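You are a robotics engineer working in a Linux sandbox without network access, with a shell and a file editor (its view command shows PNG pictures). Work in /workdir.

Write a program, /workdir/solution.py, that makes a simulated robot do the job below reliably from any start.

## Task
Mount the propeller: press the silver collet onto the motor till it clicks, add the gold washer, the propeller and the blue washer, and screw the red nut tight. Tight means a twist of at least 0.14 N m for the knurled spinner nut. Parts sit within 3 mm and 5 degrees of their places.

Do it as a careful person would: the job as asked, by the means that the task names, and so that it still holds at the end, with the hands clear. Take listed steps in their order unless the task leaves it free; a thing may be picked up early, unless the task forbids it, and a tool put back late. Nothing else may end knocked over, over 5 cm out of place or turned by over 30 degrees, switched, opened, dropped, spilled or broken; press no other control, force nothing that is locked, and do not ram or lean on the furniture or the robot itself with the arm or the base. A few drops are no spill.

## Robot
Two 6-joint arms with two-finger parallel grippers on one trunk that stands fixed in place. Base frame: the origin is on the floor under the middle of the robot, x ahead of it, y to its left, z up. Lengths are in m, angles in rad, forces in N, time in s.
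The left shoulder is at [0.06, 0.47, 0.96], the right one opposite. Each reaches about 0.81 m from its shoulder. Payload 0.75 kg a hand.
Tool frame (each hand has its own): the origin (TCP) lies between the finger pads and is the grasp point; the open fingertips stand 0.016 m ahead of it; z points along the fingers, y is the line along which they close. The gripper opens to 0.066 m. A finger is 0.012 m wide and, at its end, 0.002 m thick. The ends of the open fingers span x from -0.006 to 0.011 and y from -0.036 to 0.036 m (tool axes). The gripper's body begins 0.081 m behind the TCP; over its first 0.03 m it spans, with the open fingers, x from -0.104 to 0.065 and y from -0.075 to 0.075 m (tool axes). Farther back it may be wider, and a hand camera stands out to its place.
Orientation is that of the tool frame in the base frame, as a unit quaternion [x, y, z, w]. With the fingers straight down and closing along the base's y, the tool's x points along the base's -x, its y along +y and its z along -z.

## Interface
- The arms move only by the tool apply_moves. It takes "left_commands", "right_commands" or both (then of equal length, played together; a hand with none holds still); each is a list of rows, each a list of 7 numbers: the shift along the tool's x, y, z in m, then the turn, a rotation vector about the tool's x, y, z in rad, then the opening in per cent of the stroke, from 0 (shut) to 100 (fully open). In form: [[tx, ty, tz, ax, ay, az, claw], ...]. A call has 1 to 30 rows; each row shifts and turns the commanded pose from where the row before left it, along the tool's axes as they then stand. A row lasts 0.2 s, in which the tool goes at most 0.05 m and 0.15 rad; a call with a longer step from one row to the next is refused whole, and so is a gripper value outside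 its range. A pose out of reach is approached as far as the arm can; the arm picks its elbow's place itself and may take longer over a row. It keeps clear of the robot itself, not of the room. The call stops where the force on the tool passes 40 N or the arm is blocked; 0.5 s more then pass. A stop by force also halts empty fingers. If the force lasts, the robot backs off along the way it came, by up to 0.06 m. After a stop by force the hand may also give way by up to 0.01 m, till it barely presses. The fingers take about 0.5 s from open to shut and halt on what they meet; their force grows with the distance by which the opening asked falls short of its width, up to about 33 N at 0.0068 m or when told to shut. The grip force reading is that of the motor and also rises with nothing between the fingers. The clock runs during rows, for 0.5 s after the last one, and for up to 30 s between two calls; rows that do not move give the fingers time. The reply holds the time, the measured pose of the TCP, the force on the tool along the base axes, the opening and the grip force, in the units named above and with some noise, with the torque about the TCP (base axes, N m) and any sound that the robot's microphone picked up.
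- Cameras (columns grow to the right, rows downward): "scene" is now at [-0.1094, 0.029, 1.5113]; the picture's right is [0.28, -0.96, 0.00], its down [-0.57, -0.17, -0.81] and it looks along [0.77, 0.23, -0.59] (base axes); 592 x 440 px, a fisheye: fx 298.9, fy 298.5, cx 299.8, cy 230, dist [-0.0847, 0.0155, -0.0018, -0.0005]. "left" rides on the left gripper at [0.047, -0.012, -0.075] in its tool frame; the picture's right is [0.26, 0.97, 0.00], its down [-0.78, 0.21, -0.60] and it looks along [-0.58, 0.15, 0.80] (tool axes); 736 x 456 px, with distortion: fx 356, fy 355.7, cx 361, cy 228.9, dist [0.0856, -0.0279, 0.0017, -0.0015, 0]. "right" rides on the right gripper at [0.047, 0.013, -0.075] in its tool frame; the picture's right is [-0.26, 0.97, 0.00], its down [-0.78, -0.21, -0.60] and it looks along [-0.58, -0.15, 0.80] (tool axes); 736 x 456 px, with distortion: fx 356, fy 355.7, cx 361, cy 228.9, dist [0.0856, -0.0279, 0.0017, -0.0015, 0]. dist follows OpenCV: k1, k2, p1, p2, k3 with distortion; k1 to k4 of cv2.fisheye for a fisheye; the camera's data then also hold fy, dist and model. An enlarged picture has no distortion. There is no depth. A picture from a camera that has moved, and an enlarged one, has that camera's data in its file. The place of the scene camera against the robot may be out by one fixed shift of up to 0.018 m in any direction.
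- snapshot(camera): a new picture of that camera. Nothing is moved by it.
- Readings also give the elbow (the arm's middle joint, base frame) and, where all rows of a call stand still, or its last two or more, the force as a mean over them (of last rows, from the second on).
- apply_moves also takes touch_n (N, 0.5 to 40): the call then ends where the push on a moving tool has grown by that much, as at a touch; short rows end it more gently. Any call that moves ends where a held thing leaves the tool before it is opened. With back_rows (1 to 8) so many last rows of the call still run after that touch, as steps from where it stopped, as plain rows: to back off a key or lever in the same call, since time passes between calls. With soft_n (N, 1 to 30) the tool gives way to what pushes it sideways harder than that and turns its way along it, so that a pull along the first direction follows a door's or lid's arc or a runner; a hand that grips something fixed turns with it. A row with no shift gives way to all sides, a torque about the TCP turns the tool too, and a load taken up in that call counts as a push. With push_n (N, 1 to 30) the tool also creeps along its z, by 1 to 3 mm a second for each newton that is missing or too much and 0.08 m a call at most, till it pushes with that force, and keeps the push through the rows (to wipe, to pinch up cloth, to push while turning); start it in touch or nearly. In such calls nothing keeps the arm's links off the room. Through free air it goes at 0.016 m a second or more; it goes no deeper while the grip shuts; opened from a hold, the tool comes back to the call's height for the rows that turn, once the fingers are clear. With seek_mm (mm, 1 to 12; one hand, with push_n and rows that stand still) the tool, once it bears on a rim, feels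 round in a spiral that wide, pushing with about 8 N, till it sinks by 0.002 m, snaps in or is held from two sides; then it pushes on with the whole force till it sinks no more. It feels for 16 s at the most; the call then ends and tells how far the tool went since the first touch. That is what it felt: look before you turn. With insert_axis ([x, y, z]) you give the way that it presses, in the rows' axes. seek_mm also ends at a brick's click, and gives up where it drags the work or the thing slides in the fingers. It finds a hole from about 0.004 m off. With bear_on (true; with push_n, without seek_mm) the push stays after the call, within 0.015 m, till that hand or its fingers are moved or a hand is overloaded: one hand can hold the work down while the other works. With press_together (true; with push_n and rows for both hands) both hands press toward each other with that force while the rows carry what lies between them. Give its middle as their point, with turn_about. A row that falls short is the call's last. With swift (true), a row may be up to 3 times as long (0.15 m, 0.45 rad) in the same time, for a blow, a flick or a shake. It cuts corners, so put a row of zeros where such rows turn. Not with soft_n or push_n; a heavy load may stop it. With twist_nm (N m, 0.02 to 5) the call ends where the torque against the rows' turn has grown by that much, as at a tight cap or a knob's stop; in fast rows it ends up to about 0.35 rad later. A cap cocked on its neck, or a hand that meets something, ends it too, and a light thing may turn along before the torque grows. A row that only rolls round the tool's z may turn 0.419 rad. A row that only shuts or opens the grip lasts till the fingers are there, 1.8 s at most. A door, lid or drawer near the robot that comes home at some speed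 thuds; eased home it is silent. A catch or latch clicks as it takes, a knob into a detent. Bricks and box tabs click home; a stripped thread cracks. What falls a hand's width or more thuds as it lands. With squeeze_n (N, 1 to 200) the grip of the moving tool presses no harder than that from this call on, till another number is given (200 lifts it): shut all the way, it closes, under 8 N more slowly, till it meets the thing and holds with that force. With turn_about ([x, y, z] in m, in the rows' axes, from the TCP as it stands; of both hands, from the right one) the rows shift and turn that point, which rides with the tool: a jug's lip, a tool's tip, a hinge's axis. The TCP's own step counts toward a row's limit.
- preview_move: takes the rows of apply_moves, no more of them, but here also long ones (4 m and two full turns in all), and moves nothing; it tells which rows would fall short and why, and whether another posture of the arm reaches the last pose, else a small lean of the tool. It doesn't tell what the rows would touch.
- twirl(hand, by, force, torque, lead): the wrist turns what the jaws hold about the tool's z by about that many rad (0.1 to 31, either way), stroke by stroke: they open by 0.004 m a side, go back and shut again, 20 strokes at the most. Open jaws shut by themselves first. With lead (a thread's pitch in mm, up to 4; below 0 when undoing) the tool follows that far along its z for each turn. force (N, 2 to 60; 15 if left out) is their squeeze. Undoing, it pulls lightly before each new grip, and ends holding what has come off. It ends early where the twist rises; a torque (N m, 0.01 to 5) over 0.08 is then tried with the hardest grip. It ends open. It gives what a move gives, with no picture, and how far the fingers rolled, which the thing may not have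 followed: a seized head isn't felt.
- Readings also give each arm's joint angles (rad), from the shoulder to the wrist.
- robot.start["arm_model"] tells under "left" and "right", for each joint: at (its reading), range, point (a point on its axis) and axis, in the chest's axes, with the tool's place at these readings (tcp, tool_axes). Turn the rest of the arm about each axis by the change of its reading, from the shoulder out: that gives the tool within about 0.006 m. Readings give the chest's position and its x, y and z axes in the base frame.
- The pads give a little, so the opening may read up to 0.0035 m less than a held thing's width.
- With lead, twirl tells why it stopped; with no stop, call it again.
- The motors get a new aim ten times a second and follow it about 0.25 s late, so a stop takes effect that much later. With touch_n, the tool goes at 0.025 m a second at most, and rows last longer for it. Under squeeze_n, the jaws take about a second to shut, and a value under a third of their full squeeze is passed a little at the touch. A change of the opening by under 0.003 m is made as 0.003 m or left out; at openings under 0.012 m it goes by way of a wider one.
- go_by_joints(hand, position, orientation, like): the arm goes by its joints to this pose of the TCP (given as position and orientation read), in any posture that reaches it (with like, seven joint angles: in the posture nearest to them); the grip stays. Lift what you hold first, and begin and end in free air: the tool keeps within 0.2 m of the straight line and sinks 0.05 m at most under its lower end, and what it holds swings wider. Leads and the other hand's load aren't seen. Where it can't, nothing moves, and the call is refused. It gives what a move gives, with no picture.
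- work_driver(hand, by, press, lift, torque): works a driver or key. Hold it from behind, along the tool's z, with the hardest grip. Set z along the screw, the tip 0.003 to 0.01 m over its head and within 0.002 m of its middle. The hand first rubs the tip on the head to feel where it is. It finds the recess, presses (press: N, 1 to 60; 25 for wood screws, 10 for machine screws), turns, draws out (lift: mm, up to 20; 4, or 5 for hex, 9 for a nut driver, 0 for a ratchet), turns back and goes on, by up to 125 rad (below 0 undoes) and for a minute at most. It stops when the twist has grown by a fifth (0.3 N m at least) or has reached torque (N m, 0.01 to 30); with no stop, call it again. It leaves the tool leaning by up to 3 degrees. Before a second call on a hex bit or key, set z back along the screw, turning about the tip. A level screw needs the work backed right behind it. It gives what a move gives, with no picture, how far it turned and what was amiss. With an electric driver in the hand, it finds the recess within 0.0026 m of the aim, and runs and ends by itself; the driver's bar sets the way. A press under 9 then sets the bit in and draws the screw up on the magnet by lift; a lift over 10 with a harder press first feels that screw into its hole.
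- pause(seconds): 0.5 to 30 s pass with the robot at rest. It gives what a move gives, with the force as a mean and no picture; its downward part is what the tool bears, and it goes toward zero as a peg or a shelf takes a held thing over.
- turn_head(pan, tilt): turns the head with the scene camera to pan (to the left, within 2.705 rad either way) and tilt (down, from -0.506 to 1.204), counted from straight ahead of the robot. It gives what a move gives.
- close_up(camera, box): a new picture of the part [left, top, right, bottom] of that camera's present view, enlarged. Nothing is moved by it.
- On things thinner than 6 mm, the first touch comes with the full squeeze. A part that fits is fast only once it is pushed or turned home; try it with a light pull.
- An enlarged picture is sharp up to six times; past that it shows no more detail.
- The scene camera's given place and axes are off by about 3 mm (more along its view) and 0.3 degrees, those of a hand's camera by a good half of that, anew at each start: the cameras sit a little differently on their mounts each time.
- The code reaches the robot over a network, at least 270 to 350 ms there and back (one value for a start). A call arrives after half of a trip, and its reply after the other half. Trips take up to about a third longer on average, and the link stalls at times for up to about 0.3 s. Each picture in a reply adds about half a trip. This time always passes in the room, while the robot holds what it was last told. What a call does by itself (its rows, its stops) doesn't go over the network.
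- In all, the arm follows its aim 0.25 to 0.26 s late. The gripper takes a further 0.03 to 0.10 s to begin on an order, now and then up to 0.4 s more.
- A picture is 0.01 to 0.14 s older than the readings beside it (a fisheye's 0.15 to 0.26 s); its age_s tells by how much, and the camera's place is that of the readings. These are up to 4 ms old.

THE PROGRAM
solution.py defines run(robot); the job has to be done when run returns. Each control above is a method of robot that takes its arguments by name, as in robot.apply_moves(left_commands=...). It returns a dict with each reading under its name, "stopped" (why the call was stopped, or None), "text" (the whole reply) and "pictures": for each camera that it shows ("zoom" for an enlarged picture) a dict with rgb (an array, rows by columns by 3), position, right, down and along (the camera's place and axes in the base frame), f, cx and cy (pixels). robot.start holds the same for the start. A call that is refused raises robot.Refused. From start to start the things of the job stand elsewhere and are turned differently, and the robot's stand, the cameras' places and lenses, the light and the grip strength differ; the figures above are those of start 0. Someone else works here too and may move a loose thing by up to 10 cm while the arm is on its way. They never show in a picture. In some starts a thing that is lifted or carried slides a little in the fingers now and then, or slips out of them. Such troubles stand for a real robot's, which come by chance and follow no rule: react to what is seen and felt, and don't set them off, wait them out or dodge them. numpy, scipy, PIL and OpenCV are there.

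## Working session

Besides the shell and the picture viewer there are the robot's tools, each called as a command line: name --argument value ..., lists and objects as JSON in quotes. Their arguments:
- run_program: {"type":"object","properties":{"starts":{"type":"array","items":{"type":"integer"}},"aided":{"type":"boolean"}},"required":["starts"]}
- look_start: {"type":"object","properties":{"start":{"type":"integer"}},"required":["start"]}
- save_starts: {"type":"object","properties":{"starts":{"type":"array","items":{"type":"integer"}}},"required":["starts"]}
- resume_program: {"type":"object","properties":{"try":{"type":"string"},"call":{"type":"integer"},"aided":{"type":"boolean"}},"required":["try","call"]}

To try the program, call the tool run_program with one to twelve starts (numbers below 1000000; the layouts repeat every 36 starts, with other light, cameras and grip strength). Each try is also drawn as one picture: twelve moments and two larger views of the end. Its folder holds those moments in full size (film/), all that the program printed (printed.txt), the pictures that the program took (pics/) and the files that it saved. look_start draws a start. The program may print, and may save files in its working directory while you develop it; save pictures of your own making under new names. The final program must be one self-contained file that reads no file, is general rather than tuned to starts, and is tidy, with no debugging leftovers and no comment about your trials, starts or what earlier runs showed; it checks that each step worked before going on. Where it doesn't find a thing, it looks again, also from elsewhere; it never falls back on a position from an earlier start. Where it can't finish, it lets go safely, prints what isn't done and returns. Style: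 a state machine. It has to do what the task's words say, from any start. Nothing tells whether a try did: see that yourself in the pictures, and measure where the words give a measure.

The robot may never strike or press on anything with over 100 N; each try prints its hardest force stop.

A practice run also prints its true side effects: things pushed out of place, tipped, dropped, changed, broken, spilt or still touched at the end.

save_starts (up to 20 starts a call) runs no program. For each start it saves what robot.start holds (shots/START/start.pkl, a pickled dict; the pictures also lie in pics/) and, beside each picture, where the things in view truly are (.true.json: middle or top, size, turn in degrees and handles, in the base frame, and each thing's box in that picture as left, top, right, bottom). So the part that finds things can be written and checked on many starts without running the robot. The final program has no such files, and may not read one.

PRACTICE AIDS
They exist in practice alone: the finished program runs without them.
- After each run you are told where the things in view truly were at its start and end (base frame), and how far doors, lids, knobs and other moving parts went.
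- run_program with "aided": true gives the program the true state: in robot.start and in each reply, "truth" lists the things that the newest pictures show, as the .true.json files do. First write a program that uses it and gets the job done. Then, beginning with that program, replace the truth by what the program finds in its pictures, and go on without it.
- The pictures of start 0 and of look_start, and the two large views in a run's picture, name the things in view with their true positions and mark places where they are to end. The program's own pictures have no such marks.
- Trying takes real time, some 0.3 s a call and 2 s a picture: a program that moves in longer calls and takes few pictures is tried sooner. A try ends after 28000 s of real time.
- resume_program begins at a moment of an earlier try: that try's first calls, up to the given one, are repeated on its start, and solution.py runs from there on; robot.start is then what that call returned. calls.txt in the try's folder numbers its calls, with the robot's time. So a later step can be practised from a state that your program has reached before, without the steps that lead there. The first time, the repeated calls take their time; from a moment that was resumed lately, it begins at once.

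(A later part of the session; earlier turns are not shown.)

View /workdir/v/ends_036.png

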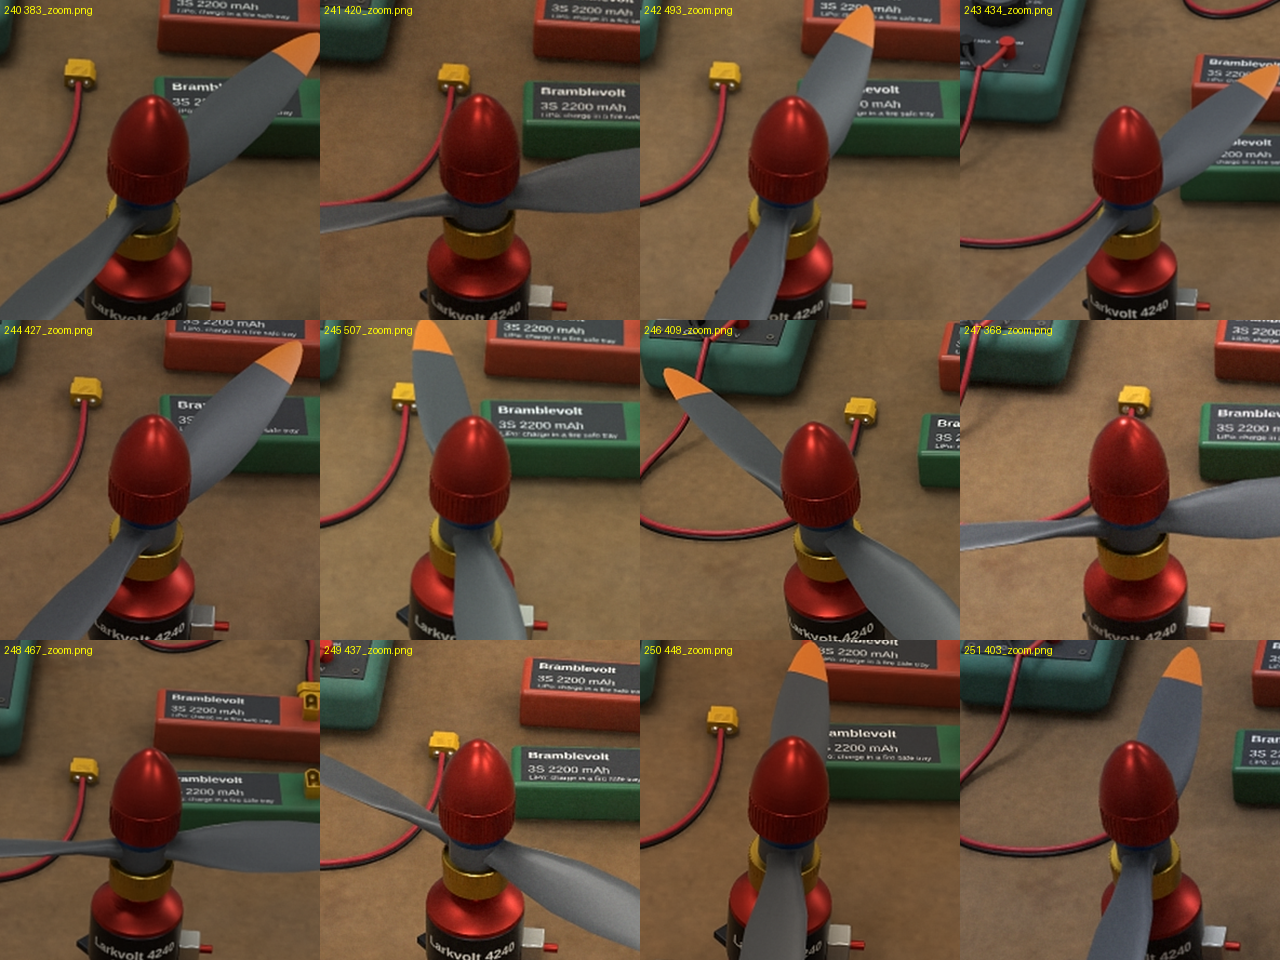

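run_program --starts '[252,253,254,255,256,257,258,259,260,261,262,263]'

```text
start 252: the program ran to its end; ended at 887 s after 359 calls; force stops 0; side effects: none; picture: runs/037_start252/film.png
truly, at the start (base frame, m): drive washer middle [0.502, 0.175, 0.867], turned 157.0 degrees; propeller middle [0.403, 0.21, 0.866], turned -94.0 degrees; prop washer middle [0.416, -0.102, 0.881], turned -70.0 degrees; collet middle [0.455, 0.23, 0.866], turned 167.0 degrees; knurled spinner nut middle [0.458, -0.183, 0.875], turned -91.0 degrees; peg block middle [0.432, -0.067, 0.872], turned -70.0 degrees
truly, at the end (base frame, m): drive washer middle [0.505, 0.055, 0.974], turned 175.0 degrees; propeller middle [0.505, 0.055, 0.987], turned 108.0 degrees; prop washer middle [0.505, 0.055, 0.995], turned -138.0 degrees; collet middle [0.505, 0.055, 0.986], turned 65.0 degrees; knurled spinner nut middle [0.505, 0.055, 1.017], turned -85.0 degrees
truly, parts that move: multimeter dial turns from -50 (shut) to 50 (open) degrees: -50 at the start, -50 to -50 on the way, -50 at the end
The silver collet is mounted.
The gold washer is mounted.
The propeller is mounted.
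The blue washer is mounted.
The nut withstands a twist of 0.49 N m.
The red nut is mounted.

start 253: the program ran to its end; ended at 1066 s after 394 calls; force stops 0; side effects: none; picture: runs/037_start253/film.png
truly, at the start (base frame, m): drive washer middle [0.416, 0.204, 0.869], turned 25.0 degrees; propeller middle [0.433, 0.305, 0.867], turned 71.0 degrees; prop washer middle [0.418, -0.03, 0.881], turned -107.0 degrees; collet middle [0.491, -0.128, 0.866], turned -92.0 degrees; knurled spinner nut middle [0.372, -0.036, 0.875], turned -49.0 degrees; peg block middle [0.452, -0.012, 0.872], turned -107.0 degrees; multimeter lead middle [0.665, 0.198, 0.868]
truly, at the end (base frame, m): drive washer middle [0.505, 0.105, 0.974], turned -25.0 degrees; propeller middle [0.505, 0.105, 0.987], turned 113.0 degrees; prop washer middle [0.505, 0.105, 0.995], turned 163.0 degrees; collet middle [0.505, 0.105, 0.986], turned -86.0 degrees; knurled spinner nut middle [0.505, 0.105, 1.018], turned -125.0 degrees
truly, parts that move: multimeter dial turns from -50 (shut) to 50 (open) degrees: -50 at the start, -50 to -50 on the way, -50 at the end
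The silver collet is mounted.
The gold washer is mounted.
The propeller is mounted.
The blue washer is mounted.
The nut withstands a twist of 0.26 N m.
The red nut is mounted.

start 254: the program ran to its end; ended at 861 s after 330 calls; force stops 0; side effects: none; picture: runs/037_start254/film.png
truly, at the start (base frame, m): drive washer middle [0.445, 0.16, 0.867], turned 84.0 degrees; propeller middle [0.277, 0.221, 0.866], turned -100.0 degrees; prop washer middle [0.316, -0.198, 0.881], turned -110.0 degrees; collet middle [0.275, 0.024, 0.866], turned -131.0 degrees; knurled spinner nut middle [0.261, -0.223, 0.875], turned -122.0 degrees; peg block middle [0.351, -0.182, 0.872], turned -110.0 degrees; multimeter lead middle [0.565, 0.098, 0.868]; flight battery middle [0.59, -0.05, 0.876], turned -86.0 degrees; spare wing rib middle [0.55, 0.255, 0.862], turned -87.0 degrees
truly, at the end (base frame, m): drive washer middle [0.405, 0.005, 0.974], turned -22.0 degrees; propeller middle [0.405, 0.005, 0.987], turned -66.0 degrees; prop washer middle [0.405, 0.005, 0.995], turned -159.0 degrees; knurled spinner nut middle [0.405, 0.005, 1.017], turned -58.0 degrees; black battery lead middle [0.598, -0.534, 0.871]; red battery lead middle [0.601, -0.527, 0.871]; flight controller middle [0.613, -0.538, 0.869], turned 46.0 degrees; flight battery middle [0.566, -0.388, 0.876], turned -90.0 degrees; yellow data tail middle [0.635, -0.564, 0.895]; teal data tail middle [0.635, -0.566, 0.893]
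truly, parts that move: multimeter dial turns from -50 (shut) to 50 (open) degrees: -50 at the start, -50 to -50 on the way, -50 at the end
The silver collet is mounted.
The gold washer is mounted.
The propeller is mounted.
The blue washer is mounted.
The nut withstands a twist of 0.46 N m.
The red nut is mounted.

start 255: the program ran to its end; ended at 907 s after 336 calls; force stops 0; side effects: none; picture: runs/037_start255/film.png
truly, at the start (base frame, m): drive washer middle [0.358, 0.158, 0.867], turned 143.0 degrees; propeller middle [0.319, 0.333, 0.866], turned -104.0 degrees; collet middle [0.392, 0.375, 0.866], turned -174.0 degrees; knurled spinner nut middle [0.415, 0.097, 0.885], turned 51.0 degrees; peg block middle [0.371, 0.043, 0.872], turned -90.0 degrees; multimeter lead middle [0.615, 0.248, 0.868]; spare wing rib middle [0.6, 0.405, 0.862], turned -87.0 degrees
truly, at the end (base frame, m): drive washer middle [0.455, 0.155, 0.974], turned 49.0 degrees; propeller middle [0.455, 0.155, 0.987], turned 106.0 degrees; prop washer middle [0.455, 0.155, 0.995], turned 173.0 degrees; knurled spinner nut middle [0.455, 0.155, 1.017], turned 102.0 degrees
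truly, parts that move: multimeter dial turns from -50 (shut) to 50 (open) degrees: -50 at the start, -50 to -50 on the way, -50 at the end; master switch turns from -12 (shut) to 12 (open) degrees: -12 at the start, -12 to -12 on the way, -12 at the end
The silver collet is mounted.
The gold washer is mounted.
The propeller is mounted.
The blue washer is mounted.
The nut withstands a twist of 0.43 N m.
The red nut is mounted.

start 256: the program ran to its end; ended at 912 s after 338 calls; force stops 0; side effects: none; picture: runs/037_start256/film.png
truly, at the start (base frame, m): drive washer middle [0.279, 0.209, 0.867], turned -53.0 degrees; propeller middle [0.327, 0.288, 0.866], turned -83.0 degrees; prop washer middle [0.435, -0.053, 0.881], turned -115.0 degrees; collet middle [0.384, -0.07, 0.866], turned 173.0 degrees; knurled spinner nut middle [0.399, 0.153, 0.883], turned 62.0 degrees; multimeter lead middle [0.565, 0.198, 0.868]; spare wing rib middle [0.55, 0.355, 0.862], turned -87.0 degrees; black battery lead middle [0.598, -0.434, 0.871]; red battery lead middle [0.601, -0.427, 0.871]; flight controller middle [0.613, -0.438, 0.869], turned 46.0 degrees; yellow data tail middle [0.635, -0.464, 0.895]; teal data tail middle [0.635, -0.466, 0.893]; multimeter plug middle [0.623, 0.14, 0.864], turned 21.0 degrees; lilac data tail middle [0.637, -0.463, 0.891]; flight battery middle [0.566, -0.288, 0.876], turned -90.0 degrees; black heat-shrink middle [0.653, -0.499, 0.904], turned -90.0 degrees
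truly, at the end (base frame, m): drive washer middle [0.405, 0.105, 0.974], turned -9.0 degrees; propeller middle [0.405, 0.106, 0.987], turned -123.0 degrees; prop washer middle [0.405, 0.106, 0.995], turned -133.0 degrees; knurled spinner nut middle [0.405, 0.105, 1.018], turned 144.0 degrees; transmitter switch middle [0.579, -0.795, 0.905], turned to -12.0 degrees (shut -12.0, open 12.0); black battery lead middle [0.598, -0.434, 0.871]
truly, parts that move: multimeter dial turns from -50 (shut) to 50 (open) degrees: -50 at the start, -50 to -50 on the way, -50 at the end; transmitter switch turns from -12 (shut) to 12 (open) degrees: -12 at the start, -12 to -12 on the way, -12 at the end; tweezers prong turns from 0 (shut) to 5 (open) degrees: -0 at the start, -0 to -0 on the way, -0 at the end
The silver collet is mounted.
The gold washer is mounted.
The propeller is mounted.
The blue washer is mounted.
The nut withstands a twist of 0.31 N m.
The red nut is mounted.

start 257: the program ran to its end; ended at 975 s after 373 calls; force stops 0; side effects: none; picture: runs/037_start257/film.png
truly, at the start (base frame, m): drive washer middle [0.361, 0.184, 0.872], turned 44.0 degrees; propeller middle [0.343, 0.163, 0.866], turned -110.0 degrees; prop washer middle [0.333, -0.103, 0.881], turned -97.0 degrees; collet middle [0.33, -0.208, 0.866], turned -93.0 degrees; knurled spinner nut middle [0.463, -0.102, 0.875], turned -19.0 degrees; peg block middle [0.363, -0.08, 0.872], turned -97.0 degrees; multimeter lead middle [0.565, 0.148, 0.868]; flight battery middle [0.59, 0.0, 0.876], turned -86.0 degrees; spare wing rib middle [0.55, 0.305, 0.862], turned -87.0 degrees; multimeter plug middle [0.623, 0.09, 0.864], turned 21.0 degrees
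truly, at the end (base frame, m): drive washer middle [0.405, 0.055, 0.974], turned -78.0 degrees; propeller middle [0.405, 0.055, 0.987], turned 13.0 degrees; prop washer middle [0.405, 0.055, 0.995], turned -156.0 degrees; knurled spinner nut middle [0.405, 0.055, 1.017], turned -34.0 degrees; black battery lead middle [0.598, -0.484, 0.871]; red battery lead middle [0.601, -0.477, 0.871]
truly, parts that move: multimeter dial turns from -50 (shut) to 50 (open) degrees: -50 at the start, -50 to -50 on the way, -50 at the end
The silver collet is mounted.
The gold washer is mounted.
The propeller is mounted.
The blue washer is mounted.
The nut withstands a twist of 0.27 N m.
The red nut is mounted.

start 258: the program ran to its end; ended at 967 s after 367 calls; force stops 0; side effects: none; picture: runs/037_start258/film.png
truly, at the start (base frame, m): drive washer middle [0.476, 0.217, 0.872], turned -59.0 degrees; propeller middle [0.455, 0.369, 0.866], turned -63.0 degrees; prop washer middle [0.507, -0.007, 0.881], turned -76.0 degrees; collet middle [0.381, 0.047, 0.866], turned -160.0 degrees; knurled spinner nut middle [0.483, -0.072, 0.875], turned 1.0 degrees; peg block middle [0.526, 0.026, 0.872], turned -76.0 degrees; multimeter lead middle [0.665, 0.247, 0.868]
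truly, at the end (base frame, m): drive washer middle [0.505, 0.155, 0.974], turned -117.0 degrees; propeller middle [0.505, 0.154, 0.987], turned 16.0 degrees; prop washer middle [0.505, 0.155, 0.995], turned -129.0 degrees; knurled spinner nut middle [0.505, 0.155, 1.017], turned -169.0 degrees
truly, parts that move: multimeter dial turns from -50 (shut) to 50 (open) degrees: -50 at the start, -50 to -50 on the way, -50 at the end
The silver collet is mounted.
The gold washer is mounted.
The propeller is mounted.
The blue washer is mounted.
The nut withstands a twist of 0.51 N m.
The red nut is mounted.

start 259: the program ran to its end; ended at 1122 s after 405 calls; force stops 0; side effects: none; picture: runs/037_start259/film.png
truly, at the start (base frame, m): drive washer middle [0.342, 0.263, 0.867], turned -16.0 degrees; propeller middle [0.424, 0.309, 0.866], turned -102.0 degrees; prop washer middle [0.401, 0.011, 0.881], turned -115.0 degrees; collet middle [0.426, 0.218, 0.869], turned 99.0 degrees; knurled spinner nut middle [0.396, 0.175, 0.874], turned 68.0 degrees
truly, at the end (base frame, m): drive washer middle [0.455, 0.155, 0.974], turned -88.0 degrees; propeller middle [0.455, 0.155, 0.987], turned -62.0 degrees; prop washer middle [0.455, 0.155, 0.995], turned 178.0 degrees; knurled spinner nut middle [0.455, 0.155, 1.018], turned 107.0 degrees
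truly, parts that move: multimeter dial turns from -50 (shut) to 50 (open) degrees: -50 at the start, -50 to -50 on the way, -50 at the end; tweezers prong turns from 0 (shut) to 5 (open) degrees: -0 at the start, -0 to -0 on the way, -0 at the end; master switch turns from -12 (shut) to 12 (open) degrees: -12 at the start, -12 to -12 on the way, -12 at the end
PICK was interrupted: stopped in row 7 (left hand): the held thing left the tool; the commanded pose is now the measured one
SET_DOWN was interrupted: stopped in row 7 (left hand): the held thing left the tool; the commanded pose is now the measured one
The silver collet is mounted.
The gold washer is mounted.
The propeller is mounted.
The blue washer is mounted.
The nut withstands a twist of 0.26 N m.
The red nut is mounted.

start 260: the program ran to its end; ended at 886 s after 324 calls; force stops 0; side effects: none; picture: runs/037_start260/film.png
truly, at the start (base frame, m): drive washer middle [0.368, -0.26, 0.867], turned 72.0 degrees; propeller middle [0.349, 0.184, 0.866], turned -131.0 degrees; prop washer middle [0.293, -0.162, 0.881], turned -90.0 degrees; collet middle [0.398, -0.137, 0.866], turned -85.0 degrees; knurled spinner nut middle [0.245, -0.047, 0.875], turned 154.0 degrees; peg block middle [0.32, -0.135, 0.872], turned -90.0 degrees; multimeter lead middle [0.515, 0.097, 0.868]; flight battery middle [0.54, -0.05, 0.876], turned -86.0 degrees; spare wing rib middle [0.5, 0.255, 0.862], turned -87.0 degrees; multimeter plug middle [0.573, 0.04, 0.864], turned 21.0 degrees; flight battery middle [0.516, -0.388, 0.876], turned -90.0 degrees; battery plug middle [0.516, -0.424, 0.894], turned -90.0 degrees; multimeter dial middle [0.646, 0.12, 0.902], turned to -50.0 degrees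 (shut -50.0, open 50.0); long black supply lead middle [0.554, -0.38, 0.863]; long red supply lead middle [0.556, -0.385, 0.863]; flight battery middle [0.615, -0.05, 0.876], turned -90.0 degrees
truly, at the end (base frame, m): drive washer middle [0.355, 0.005, 0.974], turned 98.0 degrees; propeller middle [0.355, 0.005, 0.987], turned 137.0 degrees; prop washer middle [0.355, 0.005, 0.995], turned 30.0 degrees; knurled spinner nut middle [0.355, 0.005, 1.017], turned -61.0 degrees; black battery lead middle [0.548, -0.534, 0.871]; red battery lead middle [0.551, -0.527, 0.871]; flight controller middle [0.563, -0.538, 0.869], turned 46.0 degrees; yellow data tail middle [0.585, -0.564, 0.895]; teal data tail middle [0.585, -0.566, 0.893]; lilac data tail middle [0.586, -0.564, 0.891]; flight battery middle [0.516, -0.388, 0.876], turned -90.0 degrees; black heat-shrink middle [0.603, -0.6, 0.904], turned -90.0 degrees; blue tape wrap middle [0.569, -0.639, 0.863], turned -166.0 degrees; receiver plug middle [0.579, -0.584, 0.868], turned 46.0 degrees; red supply lead middle [0.596, -0.635, 0.88]; black supply lead middle [0.599, -0.638, 0.88]
truly, parts that move: multimeter dial turns from -50 (shut) to 50 (open) degrees: -50 at the start, -50 to -50 on the way, -50 at the end; voltage knob turns from -150 (shut) to 150 (open) degrees: -150 at the start, -150 to -150 on the way, -150 at the end
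The silver collet is mounted.
The gold washer is mounted.
The propeller is mounted.
The blue washer is mounted.
The nut withstands a twist of 0.30 N m.
The red nut is mounted.

start 261: the program ran to its end; ended at 889 s after 344 calls; force stops 0; side effects: none; picture: runs/037_start261/film.png
truly, at the start (base frame, m): drive washer middle [0.482, -0.177, 0.867], turned -104.0 degrees; propeller middle [0.382, 0.189, 0.866], turned 91.0 degrees; prop washer middle [0.338, -0.207, 0.881], turned -80.0 degrees; collet middle [0.449, 0.073, 0.87], turned 65.0 degrees; knurled spinner nut middle [0.278, -0.053, 0.875], turned -81.0 degrees; peg block middle [0.36, -0.176, 0.872], turned -80.0 degrees; multimeter lead middle [0.565, 0.097, 0.868]; flight battery middle [0.59, -0.05, 0.876], turned -86.0 degrees; flight battery middle [0.566, -0.388, 0.876], turned -90.0 degrees; spare wing rib middle [0.55, 0.255, 0.862], turned -87.0 degrees; multimeter plug middle [0.623, 0.04, 0.864], turned 21.0 degrees
truly, at the end (base frame, m): drive washer middle [0.405, 0.005, 0.974], turned 38.0 degrees; propeller middle [0.405, 0.005, 0.987], turned 94.0 degrees; prop washer middle [0.405, 0.005, 0.995], turned -79.0 degrees; knurled spinner nut middle [0.405, 0.005, 1.017], turned -59.0 degrees; black battery lead middle [0.598, -0.534, 0.871]; red battery lead middle [0.601, -0.527, 0.871]; flight controller middle [0.613, -0.538, 0.869], turned 46.0 degrees; flight battery middle [0.566, -0.388, 0.876], turned -90.0 degrees; yellow data tail middle [0.635, -0.564, 0.895]; teal data tail middle [0.635, -0.566, 0.893]; lilac data tail middle [0.636, -0.564, 0.891]
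truly, parts that move: multimeter dial turns from -50 (shut) to 50 (open) degrees: -50 at the start, -50 to -50 on the way, -50 at the end
The silver collet is mounted.
The gold washer is mounted.
The propeller is mounted.
The blue washer is mounted.
The nut withstands a twist of 0.41 N m.
The red nut is mounted.

start 262: the program ran to its end; ended at 927 s after 351 calls; force stops 0; side effects: none; picture: runs/037_start262/film.png
truly, at the start (base frame, m): drive washer middle [0.506, -0.02, 0.867], turned 52.0 degrees; propeller middle [0.393, 0.361, 0.866], turned -117.0 degrees; prop washer middle [0.393, 0.088, 0.881], turned -90.0 degrees; collet middle [0.446, 0.208, 0.874], turned -90.0 degrees; knurled spinner nut middle [0.312, 0.176, 0.875], turned -170.0 degrees; peg block middle [0.42, 0.115, 0.872], turned -90.0 degrees; multimeter lead middle [0.615, 0.348, 0.868]; spare wing rib middle [0.6, 0.505, 0.862], turned -87.0 degrees; flight battery middle [0.64, 0.2, 0.876], turned -86.0 degrees; multimeter plug middle [0.673, 0.29, 0.864], turned 21.0 degrees; multimeter dial middle [0.746, 0.37, 0.902], turned to -50.0 degrees (shut -50.0, open 50.0); transmitter switch middle [0.629, -0.645, 0.905], turned to -12.0 degrees (shut -12.0, open 12.0)
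truly, at the end (base frame, m): drive washer middle [0.455, 0.255, 0.974], turned -24.0 degrees; propeller middle [0.455, 0.255, 0.987], turned -61.0 degrees; prop washer middle [0.455, 0.255, 0.995], turned -92.0 degrees; knurled spinner nut middle [0.455, 0.255, 1.017], turned 130.0 degrees; spare wing rib middle [0.6, 0.505, 0.862], turned -87.0 degrees; transmitter switch middle [0.629, -0.645, 0.905], turned to -12.0 degrees (shut -12.0, open 12.0)
truly, parts that move: multimeter dial turns from -50 (shut) to 50 (open) degrees: -50 at the start, -50 to -50 on the way, -50 at the end; transmitter switch turns from -12 (shut) to 12 (open) degrees: -12 at the start, -12 to -12 on the way, -12 at the end
The silver collet is mounted.
The gold washer is mounted.
The propeller is mounted.
The blue washer is mounted.
The nut withstands a twist of 0.30 N m.
The red nut is mounted.

start 263: the program ran to its end; ended at 943 s after 380 calls; force stops 0; side effects: none; picture: runs/037_start263/film.png
truly, at the start (base frame, m): drive washer middle [0.537, -0.166, 0.867], turned -55.0 degrees; propeller middle [0.428, 0.091, 0.866], turned 153.0 degrees; prop washer middle [0.381, -0.231, 0.881], turned -94.0 degrees; collet middle [0.395, -0.158, 0.875], turned 38.0 degrees; knurled spinner nut middle [0.358, -0.053, 0.874], turned 46.0 degrees; peg block middle [0.41, -0.206, 0.872], turned -94.0 degrees; flight battery middle [0.64, -0.1, 0.876], turned -86.0 degrees
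truly, at the end (base frame, m): drive washer middle [0.455, -0.045, 0.974], turned -36.0 degrees; propeller middle [0.455, -0.045, 0.987], turned 138.0 degrees; prop washer middle [0.455, -0.045, 0.995], turned -102.0 degrees; collet middle [0.455, -0.045, 0.986], turned -147.0 degrees; knurled spinner nut middle [0.455, -0.045, 1.017], turned 117.0 degrees; battery plug middle [0.616, -0.474, 0.894], turned -90.0 degrees
truly, parts that move: multimeter dial turns from -50 (shut) to 50 (open) degrees: -50 at the start, -50 to -50 on the way, -50 at the end
The silver collet is mounted.
The gold washer is mounted.
The propeller is mounted.
The blue washer is mounted.
The nut withstands a twist of 0.32 N m.
The red nut is mounted.
```

run_program --starts '[264,265,266,267,268,269,270,271,272,273,274,275]'

```text
start 264: the program ran to its end; ended at 1021 s after 392 calls; force stops 0; side effects: none; picture: runs/038_start264/film.png
truly, at the start (base frame, m): drive washer middle [0.371, -0.081, 0.867], turned -151.0 degrees; propeller middle [0.503, 0.295, 0.866], turned -126.0 degrees; prop washer middle [0.512, -0.051, 0.881], turned -94.0 degrees; collet middle [0.349, 0.037, 0.866], turned -174.0 degrees; knurled spinner nut middle [0.481, -0.129, 0.875], turned -48.0 degrees; peg block middle [0.54, -0.026, 0.872], turned -94.0 degrees
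truly, at the end (base frame, m): drive washer middle [0.505, 0.105, 0.974], turned 125.0 degrees; propeller middle [0.505, 0.105, 0.987], turned -176.0 degrees; prop washer middle [0.505, 0.105, 0.995], turned 179.0 degrees; knurled spinner nut middle [0.505, 0.105, 1.017], turned -154.0 degrees
truly, parts that move: multimeter dial turns from -50 (shut) to 50 (open) degrees: -50 at the start, -50 to -50 on the way, -50 at the end
The silver collet is mounted.
The gold washer is mounted.
The propeller is mounted.
The blue washer is mounted.
The nut withstands a twist of 0.31 N m.
The red nut is mounted.

start 265: the program ran to its end; ended at 909 s after 351 calls; force stops 0; side effects: none; picture: runs/038_start265/film.png
truly, at the start (base frame, m): drive washer middle [0.503, 0.284, 0.867], turned -35.0 degrees; propeller middle [0.345, 0.228, 0.866], turned 81.0 degrees; collet middle [0.35, 0.039, 0.866], turned -4.0 degrees; knurled spinner nut middle [0.462, 0.205, 0.881], turned 81.0 degrees; spare wing rib middle [0.6, 0.405, 0.862], turned -87.0 degrees; multimeter lead middle [0.615, 0.248, 0.868]; peg block middle [0.447, 0.023, 0.872], turned -92.0 degrees; multimeter plug middle [0.673, 0.19, 0.864], turned 21.0 degrees
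truly, at the end (base frame, m): drive washer middle [0.455, 0.155, 0.974], turned -72.0 degrees; propeller middle [0.455, 0.155, 0.987], turned 10.0 degrees; prop washer middle [0.454, 0.155, 0.995], turned -145.0 degrees; knurled spinner nut middle [0.455, 0.155, 1.017], turned 103.0 degrees
truly, parts that move: multimeter dial turns from -50 (shut) to 50 (open) degrees: -50 at the start, -50 to -50 on the way, -50 at the end; tweezers prong turns from 0 (shut) to 5 (open) degrees: -0 at the start, -0 to -0 on the way, -0 at the end; master switch turns from -12 (shut) to 12 (open) degrees: -12 at the start, -12 to -12 on the way, -12 at the end
The silver collet is mounted.
The gold washer is mounted.
The propeller is mounted.
The blue washer is mounted.
The nut withstands a twist of 0.33 N m.
The red nut is mounted.

start 266: the program ran to its end; ended at 1101 s after 416 calls; force stops 0; side effects: none; picture: runs/038_start266/film.png
truly, at the start (base frame, m): drive washer middle [0.336, -0.179, 0.867], turned -90.0 degrees; propeller middle [0.465, 0.042, 0.866], turned -88.0 degrees; prop washer middle [0.452, -0.37, 0.881], turned -66.0 degrees; collet middle [0.344, -0.041, 0.866], turned -65.0 degrees; knurled spinner nut middle [0.522, -0.21, 0.875], turned 90.0 degrees; peg block middle [0.466, -0.334, 0.872], turned -66.0 degrees
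truly, at the end (base frame, m): drive washer middle [0.455, -0.145, 0.974], turned -123.0 degrees; propeller middle [0.455, -0.145, 0.987], turned -59.0 degrees; prop washer middle [0.455, -0.145, 0.995], turned 68.0 degrees; knurled spinner nut middle [0.455, -0.145, 1.017], turned -56.0 degrees; peg block middle [0.466, -0.334, 0.872], turned -66.0 degrees; battery plug middle [0.616, -0.574, 0.894], turned -90.0 degrees; flight battery middle [0.616, -0.538, 0.876], turned -90.0 degrees
truly, parts that move: multimeter dial turns from -50 (shut) to 50 (open) degrees: -50 at the start, -50 to -50 on the way, -50 at the end
The silver collet is mounted.
The gold washer is mounted.
The propeller is mounted.
The blue washer is mounted.
PICK was interrupted: stopped in row 9 (right hand): the held thing left the tool; the commanded pose is now the measured one
The nut withstands a twist of 0.36 N m.
The red nut is mounted.

start 267: the program ran to its end; ended at 905 s after 347 calls; force stops 0; side effects: none; picture: runs/038_start267/film.png
truly, at the start (base frame, m): drive washer middle [0.322, 0.053, 0.867], turned -81.0 degrees; propeller middle [0.353, 0.39, 0.866], turned 85.0 degrees; prop washer middle [0.387, 0.15, 0.881], turned -88.0 degrees; collet middle [0.262, 0.374, 0.866], turned -129.0 degrees; knurled spinner nut middle [0.477, 0.252, 0.875], turned -71.0 degrees; transmitter switch middle [0.579, -0.595, 0.905], turned to -12.0 degrees (shut -12.0, open 12.0); peg block middle [0.413, 0.179, 0.872], turned -88.0 degrees; flap lever middle [0.629, -0.604, 0.922], turned to -25.0 degrees (shut -25.0, open 25.0); aileron trim knob middle [0.582, -0.705, 0.91], turned to -0.0 degrees (shut -90.0, open 90.0)
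truly, at the end (base frame, m): drive washer middle [0.405, 0.305, 0.974], turned -116.0 degrees; propeller middle [0.405, 0.305, 0.987], turned 129.0 degrees; prop washer middle [0.406, 0.305, 0.995], turned 166.0 degrees; knurled spinner nut middle [0.405, 0.305, 1.017], turned 122.0 degrees; transmitter switch middle [0.579, -0.595, 0.905], turned to -12.0 degrees (shut -12.0, open 12.0); spare wing rib middle [0.55, 0.555, 0.862], turned -87.0 degrees; aileron trim knob middle [0.582, -0.705, 0.91], turned to -0.0 degrees (shut -90.0, open 90.0); flap lever middle [0.629, -0.604, 0.922], turned to -25.0 degrees (shut -25.0, open 25.0); multimeter lead middle [0.565, 0.398, 0.868]; radio transmitter middle [0.636, -0.65, 0.885], turned -90.0 degrees
truly, parts that move: transmitter switch turns from -12 (shut) to 12 (open) degrees: -12 at the start, -12 to -12 on the way, -12 at the end; flap lever turns from -25 (shut) to 25 (open) degrees: -25 at the start, -25 to -25 on the way, -25 at the end; aileron trim knob turns from -90 (shut) to 90 (open) degrees: -0 at the start, -0 to -0 on the way, -0 at the end; multimeter dial turns from -50 (shut) to 50 (open) degrees: -50 at the start, -50 to -50 on the way, -50 at the end; tweezers prong turns from 0 (shut) to 5 (open) degrees: -0 at the start, -0 to -0 on the way, -0 at the end
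The silver collet is mounted.
The gold washer is mounted.
The propeller is mounted.
The blue washer is mounted.
The nut withstands a twist of 0.33 N m.
The red nut is mounted.

start 268: the program ran to its end; ended at 923 s after 330 calls; force stops 0; side effects: none; picture: runs/038_start268/film.png
truly, at the start (base frame, m): drive washer middle [0.386, -0.049, 0.875], turned -107.0 degrees; propeller middle [0.386, 0.119, 0.866], turned 106.0 degrees; prop washer middle [0.32, -0.283, 0.881], turned -108.0 degrees; collet middle [0.277, 0.112, 0.866], turned 172.0 degrees; knurled spinner nut middle [0.449, -0.235, 0.875], turned 81.0 degrees; peg block middle [0.354, -0.265, 0.872], turned -108.0 degrees; multimeter lead middle [0.565, -0.002, 0.868]; spare wing rib middle [0.55, 0.155, 0.862], turned -87.0 degrees; flight battery middle [0.59, -0.15, 0.876], turned -86.0 degrees; multimeter plug middle [0.623, -0.06, 0.864], turned 21.0 degrees
truly, at the end (base frame, m): drive washer middle [0.405, -0.095, 0.974], turned 14.0 degrees; propeller middle [0.405, -0.095, 0.987], turned 150.0 degrees; prop washer middle [0.405, -0.095, 0.995], turned 4.0 degrees; collet middle [0.405, -0.095, 0.986], turned 70.0 degrees; knurled spinner nut middle [0.405, -0.095, 1.017], turned -128.0 degrees; battery plug middle [0.566, -0.524, 0.894], turned -90.0 degrees; flight battery middle [0.566, -0.488, 0.876], turned -90.0 degrees; peg block middle [0.355, -0.264, 0.872], turned -108.0 degrees; black battery lead middle [0.598, -0.634, 0.871]; red battery lead middle [0.601, -0.627, 0.871]; flight controller middle [0.613, -0.638, 0.869], turned 46.0 degrees; long black supply lead middle [0.604, -0.48, 0.863]; long red supply lead middle [0.606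, -0.485, 0.863]
truly, parts that move: multimeter dial turns from -50 (shut) to 50 (open) degrees: -50 at the start, -50 to -50 on the way, -50 at the end
The silver collet is mounted.
The gold washer is mounted.
The propeller is mounted.
The blue washer is mounted.
The nut withstands a twist of 0.33 N m.
The red nut is mounted.

start 269: the program ran to its end; ended at 1015 s after 375 calls; force stops 0; side effects: none; picture: runs/038_start269/film.png
truly, at the start (base frame, m): drive washer middle [0.411, -0.014, 0.871], turned 113.0 degrees; propeller middle [0.389, 0.279, 0.866], turned -138.0 degrees; prop washer middle [0.424, -0.153, 0.881], turned -84.0 degrees; collet middle [0.318, -0.184, 0.866], turned -97.0 degrees; knurled spinner nut middle [0.345, 0.126, 0.875], turned 85.0 degrees; peg block middle [0.448, -0.123, 0.872], turned -84.0 degrees; multimeter lead middle [0.565, 0.148, 0.868]; flight battery middle [0.59, 0.0, 0.876], turned -86.0 degrees; spare wing rib middle [0.55, 0.305, 0.862], turned -87.0 degrees
truly, at the end (base frame, m): drive washer middle [0.405, 0.055, 0.974], turned -171.0 degrees; propeller middle [0.405, 0.055, 0.987], turned 74.0 degrees; prop washer middle [0.405, 0.055, 0.995], turned 14.0 degrees; knurled spinner nut middle [0.405, 0.055, 1.017], turned -52.0 degrees; black battery lead middle [0.598, -0.484, 0.871]; red battery lead middle [0.601, -0.477, 0.871]
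truly, parts that move: multimeter dial turns from -50 (shut) to 50 (open) degrees: -50 at the start, -50 to -50 on the way, -50 at the end
The silver collet is mounted.
The gold washer is mounted.
The propeller is mounted.
The blue washer is mounted.
The nut withstands a twist of 0.40 N m.
The red nut is mounted.

start 270: the program ran to its end; ended at 914 s after 351 calls; force stops 0; side effects: none; picture: runs/038_start270/film.png
truly, at the start (base frame, m): drive washer middle [0.36, 0.018, 0.867], turned 62.0 degrees; propeller middle [0.481, 0.095, 0.866], turned -61.0 degrees; prop washer middle [0.49, -0.199, 0.881], turned -107.0 degrees; collet middle [0.475, -0.3, 0.866], turned 132.0 degrees; knurled spinner nut middle [0.316, -0.152, 0.875], turned -144.0 degrees; peg block middle [0.524, -0.181, 0.872], turned -107.0 degrees; flight battery middle [0.616, -0.438, 0.876], turned -90.0 degrees; battery plug middle [0.616, -0.474, 0.894], turned -90.0 degrees
truly, at the end (base frame, m): drive washer middle [0.455, -0.045, 0.974], turned 175.0 degrees; propeller middle [0.455, -0.045, 0.987], turned -29.0 degrees; prop washer middle [0.455, -0.045, 0.995], turned -107.0 degrees; collet middle [0.455, -0.045, 0.986], turned -42.0 degrees; knurled spinner nut middle [0.455, -0.045, 1.018], turned -91.0 degrees; battery plug middle [0.616, -0.474, 0.894], turned -90.0 degrees
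truly, parts that move: multimeter dial turns from -50 (shut) to 50 (open) degrees: -50 at the start, -50 to -50 on the way, -50 at the end
The silver collet is mounted.
The gold washer is mounted.
The propeller is mounted.
The blue washer is mounted.
The nut withstands a twist of 0.30 N m.
The red nut is mounted.

start 271: the program ran to its end; ended at 969 s after 368 calls; force stops 0; side effects: none; picture: runs/038_start271/film.png
truly, at the start (base frame, m): drive washer middle [0.478, 0.156, 0.867], turned 104.0 degrees; propeller middle [0.292, 0.186, 0.866], turned 74.0 degrees; prop washer middle [0.335, -0.125, 0.881], turned -117.0 degrees; collet middle [0.296, -0.159, 0.866], turned 176.0 degrees; knurled spinner nut middle [0.392, -0.107, 0.885], turned 81.0 degrees; peg block middle [0.371, -0.113, 0.872], turned -117.0 degrees; multimeter lead middle [0.565, 0.147, 0.868]; flight battery middle [0.59, 0.0, 0.876], turned -86.0 degrees; spare wing rib middle [0.55, 0.305, 0.862], turned -87.0 degrees; multimeter plug middle [0.623, 0.09, 0.864], turned 21.0 degrees
truly, at the end (base frame, m): drive washer middle [0.405, 0.055, 0.974], turned 79.0 degrees; propeller middle [0.405, 0.055, 0.987], turned -3.0 degrees; prop washer middle [0.405, 0.054, 0.995], turned -164.0 degrees; knurled spinner nut middle [0.405, 0.055, 1.017], turned -86.0 degrees; black battery lead middle [0.598, -0.484, 0.871]; battery plug middle [0.566, -0.374, 0.894], turned -90.0 degrees; red battery lead middle [0.601, -0.477, 0.871]
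truly, parts that move: multimeter dial turns from -50 (shut) to 50 (open) degrees: -50 at the start, -50 to -50 on the way, -50 at the end
The silver collet is mounted.
The gold washer is mounted.
The propeller is mounted.
The blue washer is mounted.
The nut withstands a twist of 0.37 N m.
The red nut is mounted.

start 272: the program ran to its end; ended at 937 s after 364 calls; force stops 0; side effects: none; picture: runs/038_start272/film.png
truly, at the start (base frame, m): drive washer middle [0.297, 0.093, 0.867], turned -156.0 degrees; propeller middle [0.386, 0.286, 0.866], turned -50.0 degrees; prop washer middle [0.303, -0.038, 0.881], turned -116.0 degrees; collet middle [0.295, -0.143, 0.866], turned -73.0 degrees; knurled spinner nut middle [0.472, 0.006, 0.875], turned -168.0 degrees; peg block middle [0.339, -0.025, 0.872], turned -116.0 degrees; multimeter lead middle [0.565, 0.197, 0.868]; spare wing rib middle [0.55, 0.355, 0.862], turned -87.0 degrees; flight battery middle [0.59, 0.05, 0.876], turned -86.0 degrees; multimeter plug middle [0.623, 0.14, 0.864], turned 21.0 degrees; flight battery middle [0.566, -0.288, 0.876], turned -90.0 degrees; battery plug middle [0.566, -0.324, 0.894], turned -90.0 degrees
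truly, at the end (base frame, m): drive washer middle [0.405, 0.105, 0.974], turned 80.0 degrees; propeller middle [0.405, 0.105, 0.987], turned 179.0 degrees; prop washer middle [0.405, 0.105, 0.995], turned 175.0 degrees; knurled spinner nut middle [0.405, 0.105, 1.017], turned -54.0 degrees; transmitter switch middle [0.579, -0.795, 0.905], turned to -12.0 degrees (shut -12.0, open 12.0)
truly, parts that move: multimeter dial turns from -50 (shut) to 50 (open) degrees: -50 at the start, -50 to -50 on the way, -50 at the end; transmitter switch turns from -12 (shut) to 12 (open) degrees: -12 at the start, -12 to -12 on the way, -12 at the end; tweezers prong turns from 0 (shut) to 5 (open) degrees: -0 at the start, -0 to -0 on the way, -0 at the end
The silver collet is mounted.
The gold washer is mounted.
The propeller is mounted.
The blue washer is mounted.
The nut withstands a twist of 0.40 N m.
The red nut is mounted.

start 273: the program ran to its end; ended at 1044 s after 393 calls; force stops 0; side effects: none; picture: runs/038_start273/film.png
truly, at the start (base frame, m): drive washer middle [0.438, -0.093, 0.875], turned -152.0 degrees; propeller middle [0.373, -0.042, 0.866], turned -90.0 degrees; prop washer middle [0.473, -0.246, 0.881], turned -58.0 degrees; collet middle [0.393, 0.004, 0.866], turned 145.0 degrees; knurled spinner nut middle [0.467, 0.1, 0.875], turned -36.0 degrees; peg block middle [0.482, -0.209, 0.872], turned -58.0 degrees; multimeter lead middle [0.615, 0.048, 0.868]; flight battery middle [0.64, -0.1, 0.876], turned -86.0 degrees; spare wing rib middle [0.6, 0.205, 0.862], turned -87.0 degrees
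truly, at the end (base frame, m): drive washer middle [0.455, -0.045, 0.974], turned -158.0 degrees; propeller middle [0.455, -0.045, 0.987], turned -41.0 degrees; prop washer middle [0.455, -0.045, 0.995], turned 83.0 degrees; knurled spinner nut middle [0.455, -0.045, 1.018], turned -91.0 degrees; battery plug middle [0.616, -0.474, 0.894], turned -90.0 degrees
truly, parts that move: multimeter dial turns from -50 (shut) to 50 (open) degrees: -50 at the start, -50 to -50 on the way, -50 at the end
The silver collet is mounted.
The gold washer is mounted.
The propeller is mounted.
The blue washer is mounted.
The nut withstands a twist of 0.28 N m.
The red nut is mounted.

start 274: the program ran to its end; ended at 984 s after 359 calls; force stops 0; side effects: none; picture: runs/038_start274/film.png
truly, at the start (base frame, m): drive washer middle [0.51, 0.225, 0.867], turned 113.0 degrees; propeller middle [0.417, 0.302, 0.866], turned 9.0 degrees; prop washer middle [0.368, -0.043, 0.881], turned -89.0 degrees; collet middle [0.515, -0.021, 0.866], turned 124.0 degrees; knurled spinner nut middle [0.321, 0.222, 0.875], turned 91.0 degrees; peg block middle [0.394, -0.015, 0.872], turned -89.0 degrees; multimeter lead middle [0.615, 0.248, 0.868]
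truly, at the end (base frame, m): drive washer middle [0.455, 0.155, 0.974], turned 139.0 degrees; propeller middle [0.456, 0.155, 0.987], turned -92.0 degrees; prop washer middle [0.455, 0.155, 0.995], turned -147.0 degrees; knurled spinner nut middle [0.455, 0.155, 1.017], turned 119.0 degrees
truly, parts that move: multimeter dial turns from -50 (shut) to 50 (open) degrees: -50 at the start, -50 to -50 on the way, -50 at the end
The silver collet is mounted.
The gold washer is mounted.
The propeller is mounted.
The blue washer is mounted.
The nut withstands a twist of 0.44 N m.
The red nut is mounted.

start 275: the program ran to its end; ended at 1084 s after 418 calls; force stops 0; side effects: none; picture: runs/038_start275/film.png
truly, at the start (base frame, m): drive washer middle [0.512, 0.243, 0.867], turned -85.0 degrees; propeller middle [0.368, 0.329, 0.866], turned -72.0 degrees; prop washer middle [0.365, 0.019, 0.881], turned -104.0 degrees; collet middle [0.4, -0.011, 0.875], turned -39.0 degrees; knurled spinner nut middle [0.529, 0.084, 0.875], turned -126.0 degrees; peg block middle [0.397, 0.039, 0.872], turned -104.0 degrees; multimeter lead middle [0.615, 0.248, 0.868]
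truly, at the end (base frame, m): drive washer middle [0.455, 0.155, 0.974], turned -79.0 degrees; propeller middle [0.455, 0.155, 0.987], turned -18.0 degrees; prop washer middle [0.455, 0.155, 0.995], turned -109.0 degrees; knurled spinner nut middle [0.455, 0.155, 1.017], turned 171.0 degrees
truly, parts that move: multimeter dial turns from -50 (shut) to 50 (open) degrees: -50 at the start, -50 to -50 on the way, -50 at the end
The silver collet is mounted.
The gold washer is mounted.
The propeller is mounted.
The blue washer is mounted.
The nut withstands a twist of 0.44 N m.
The red nut is mounted.
```

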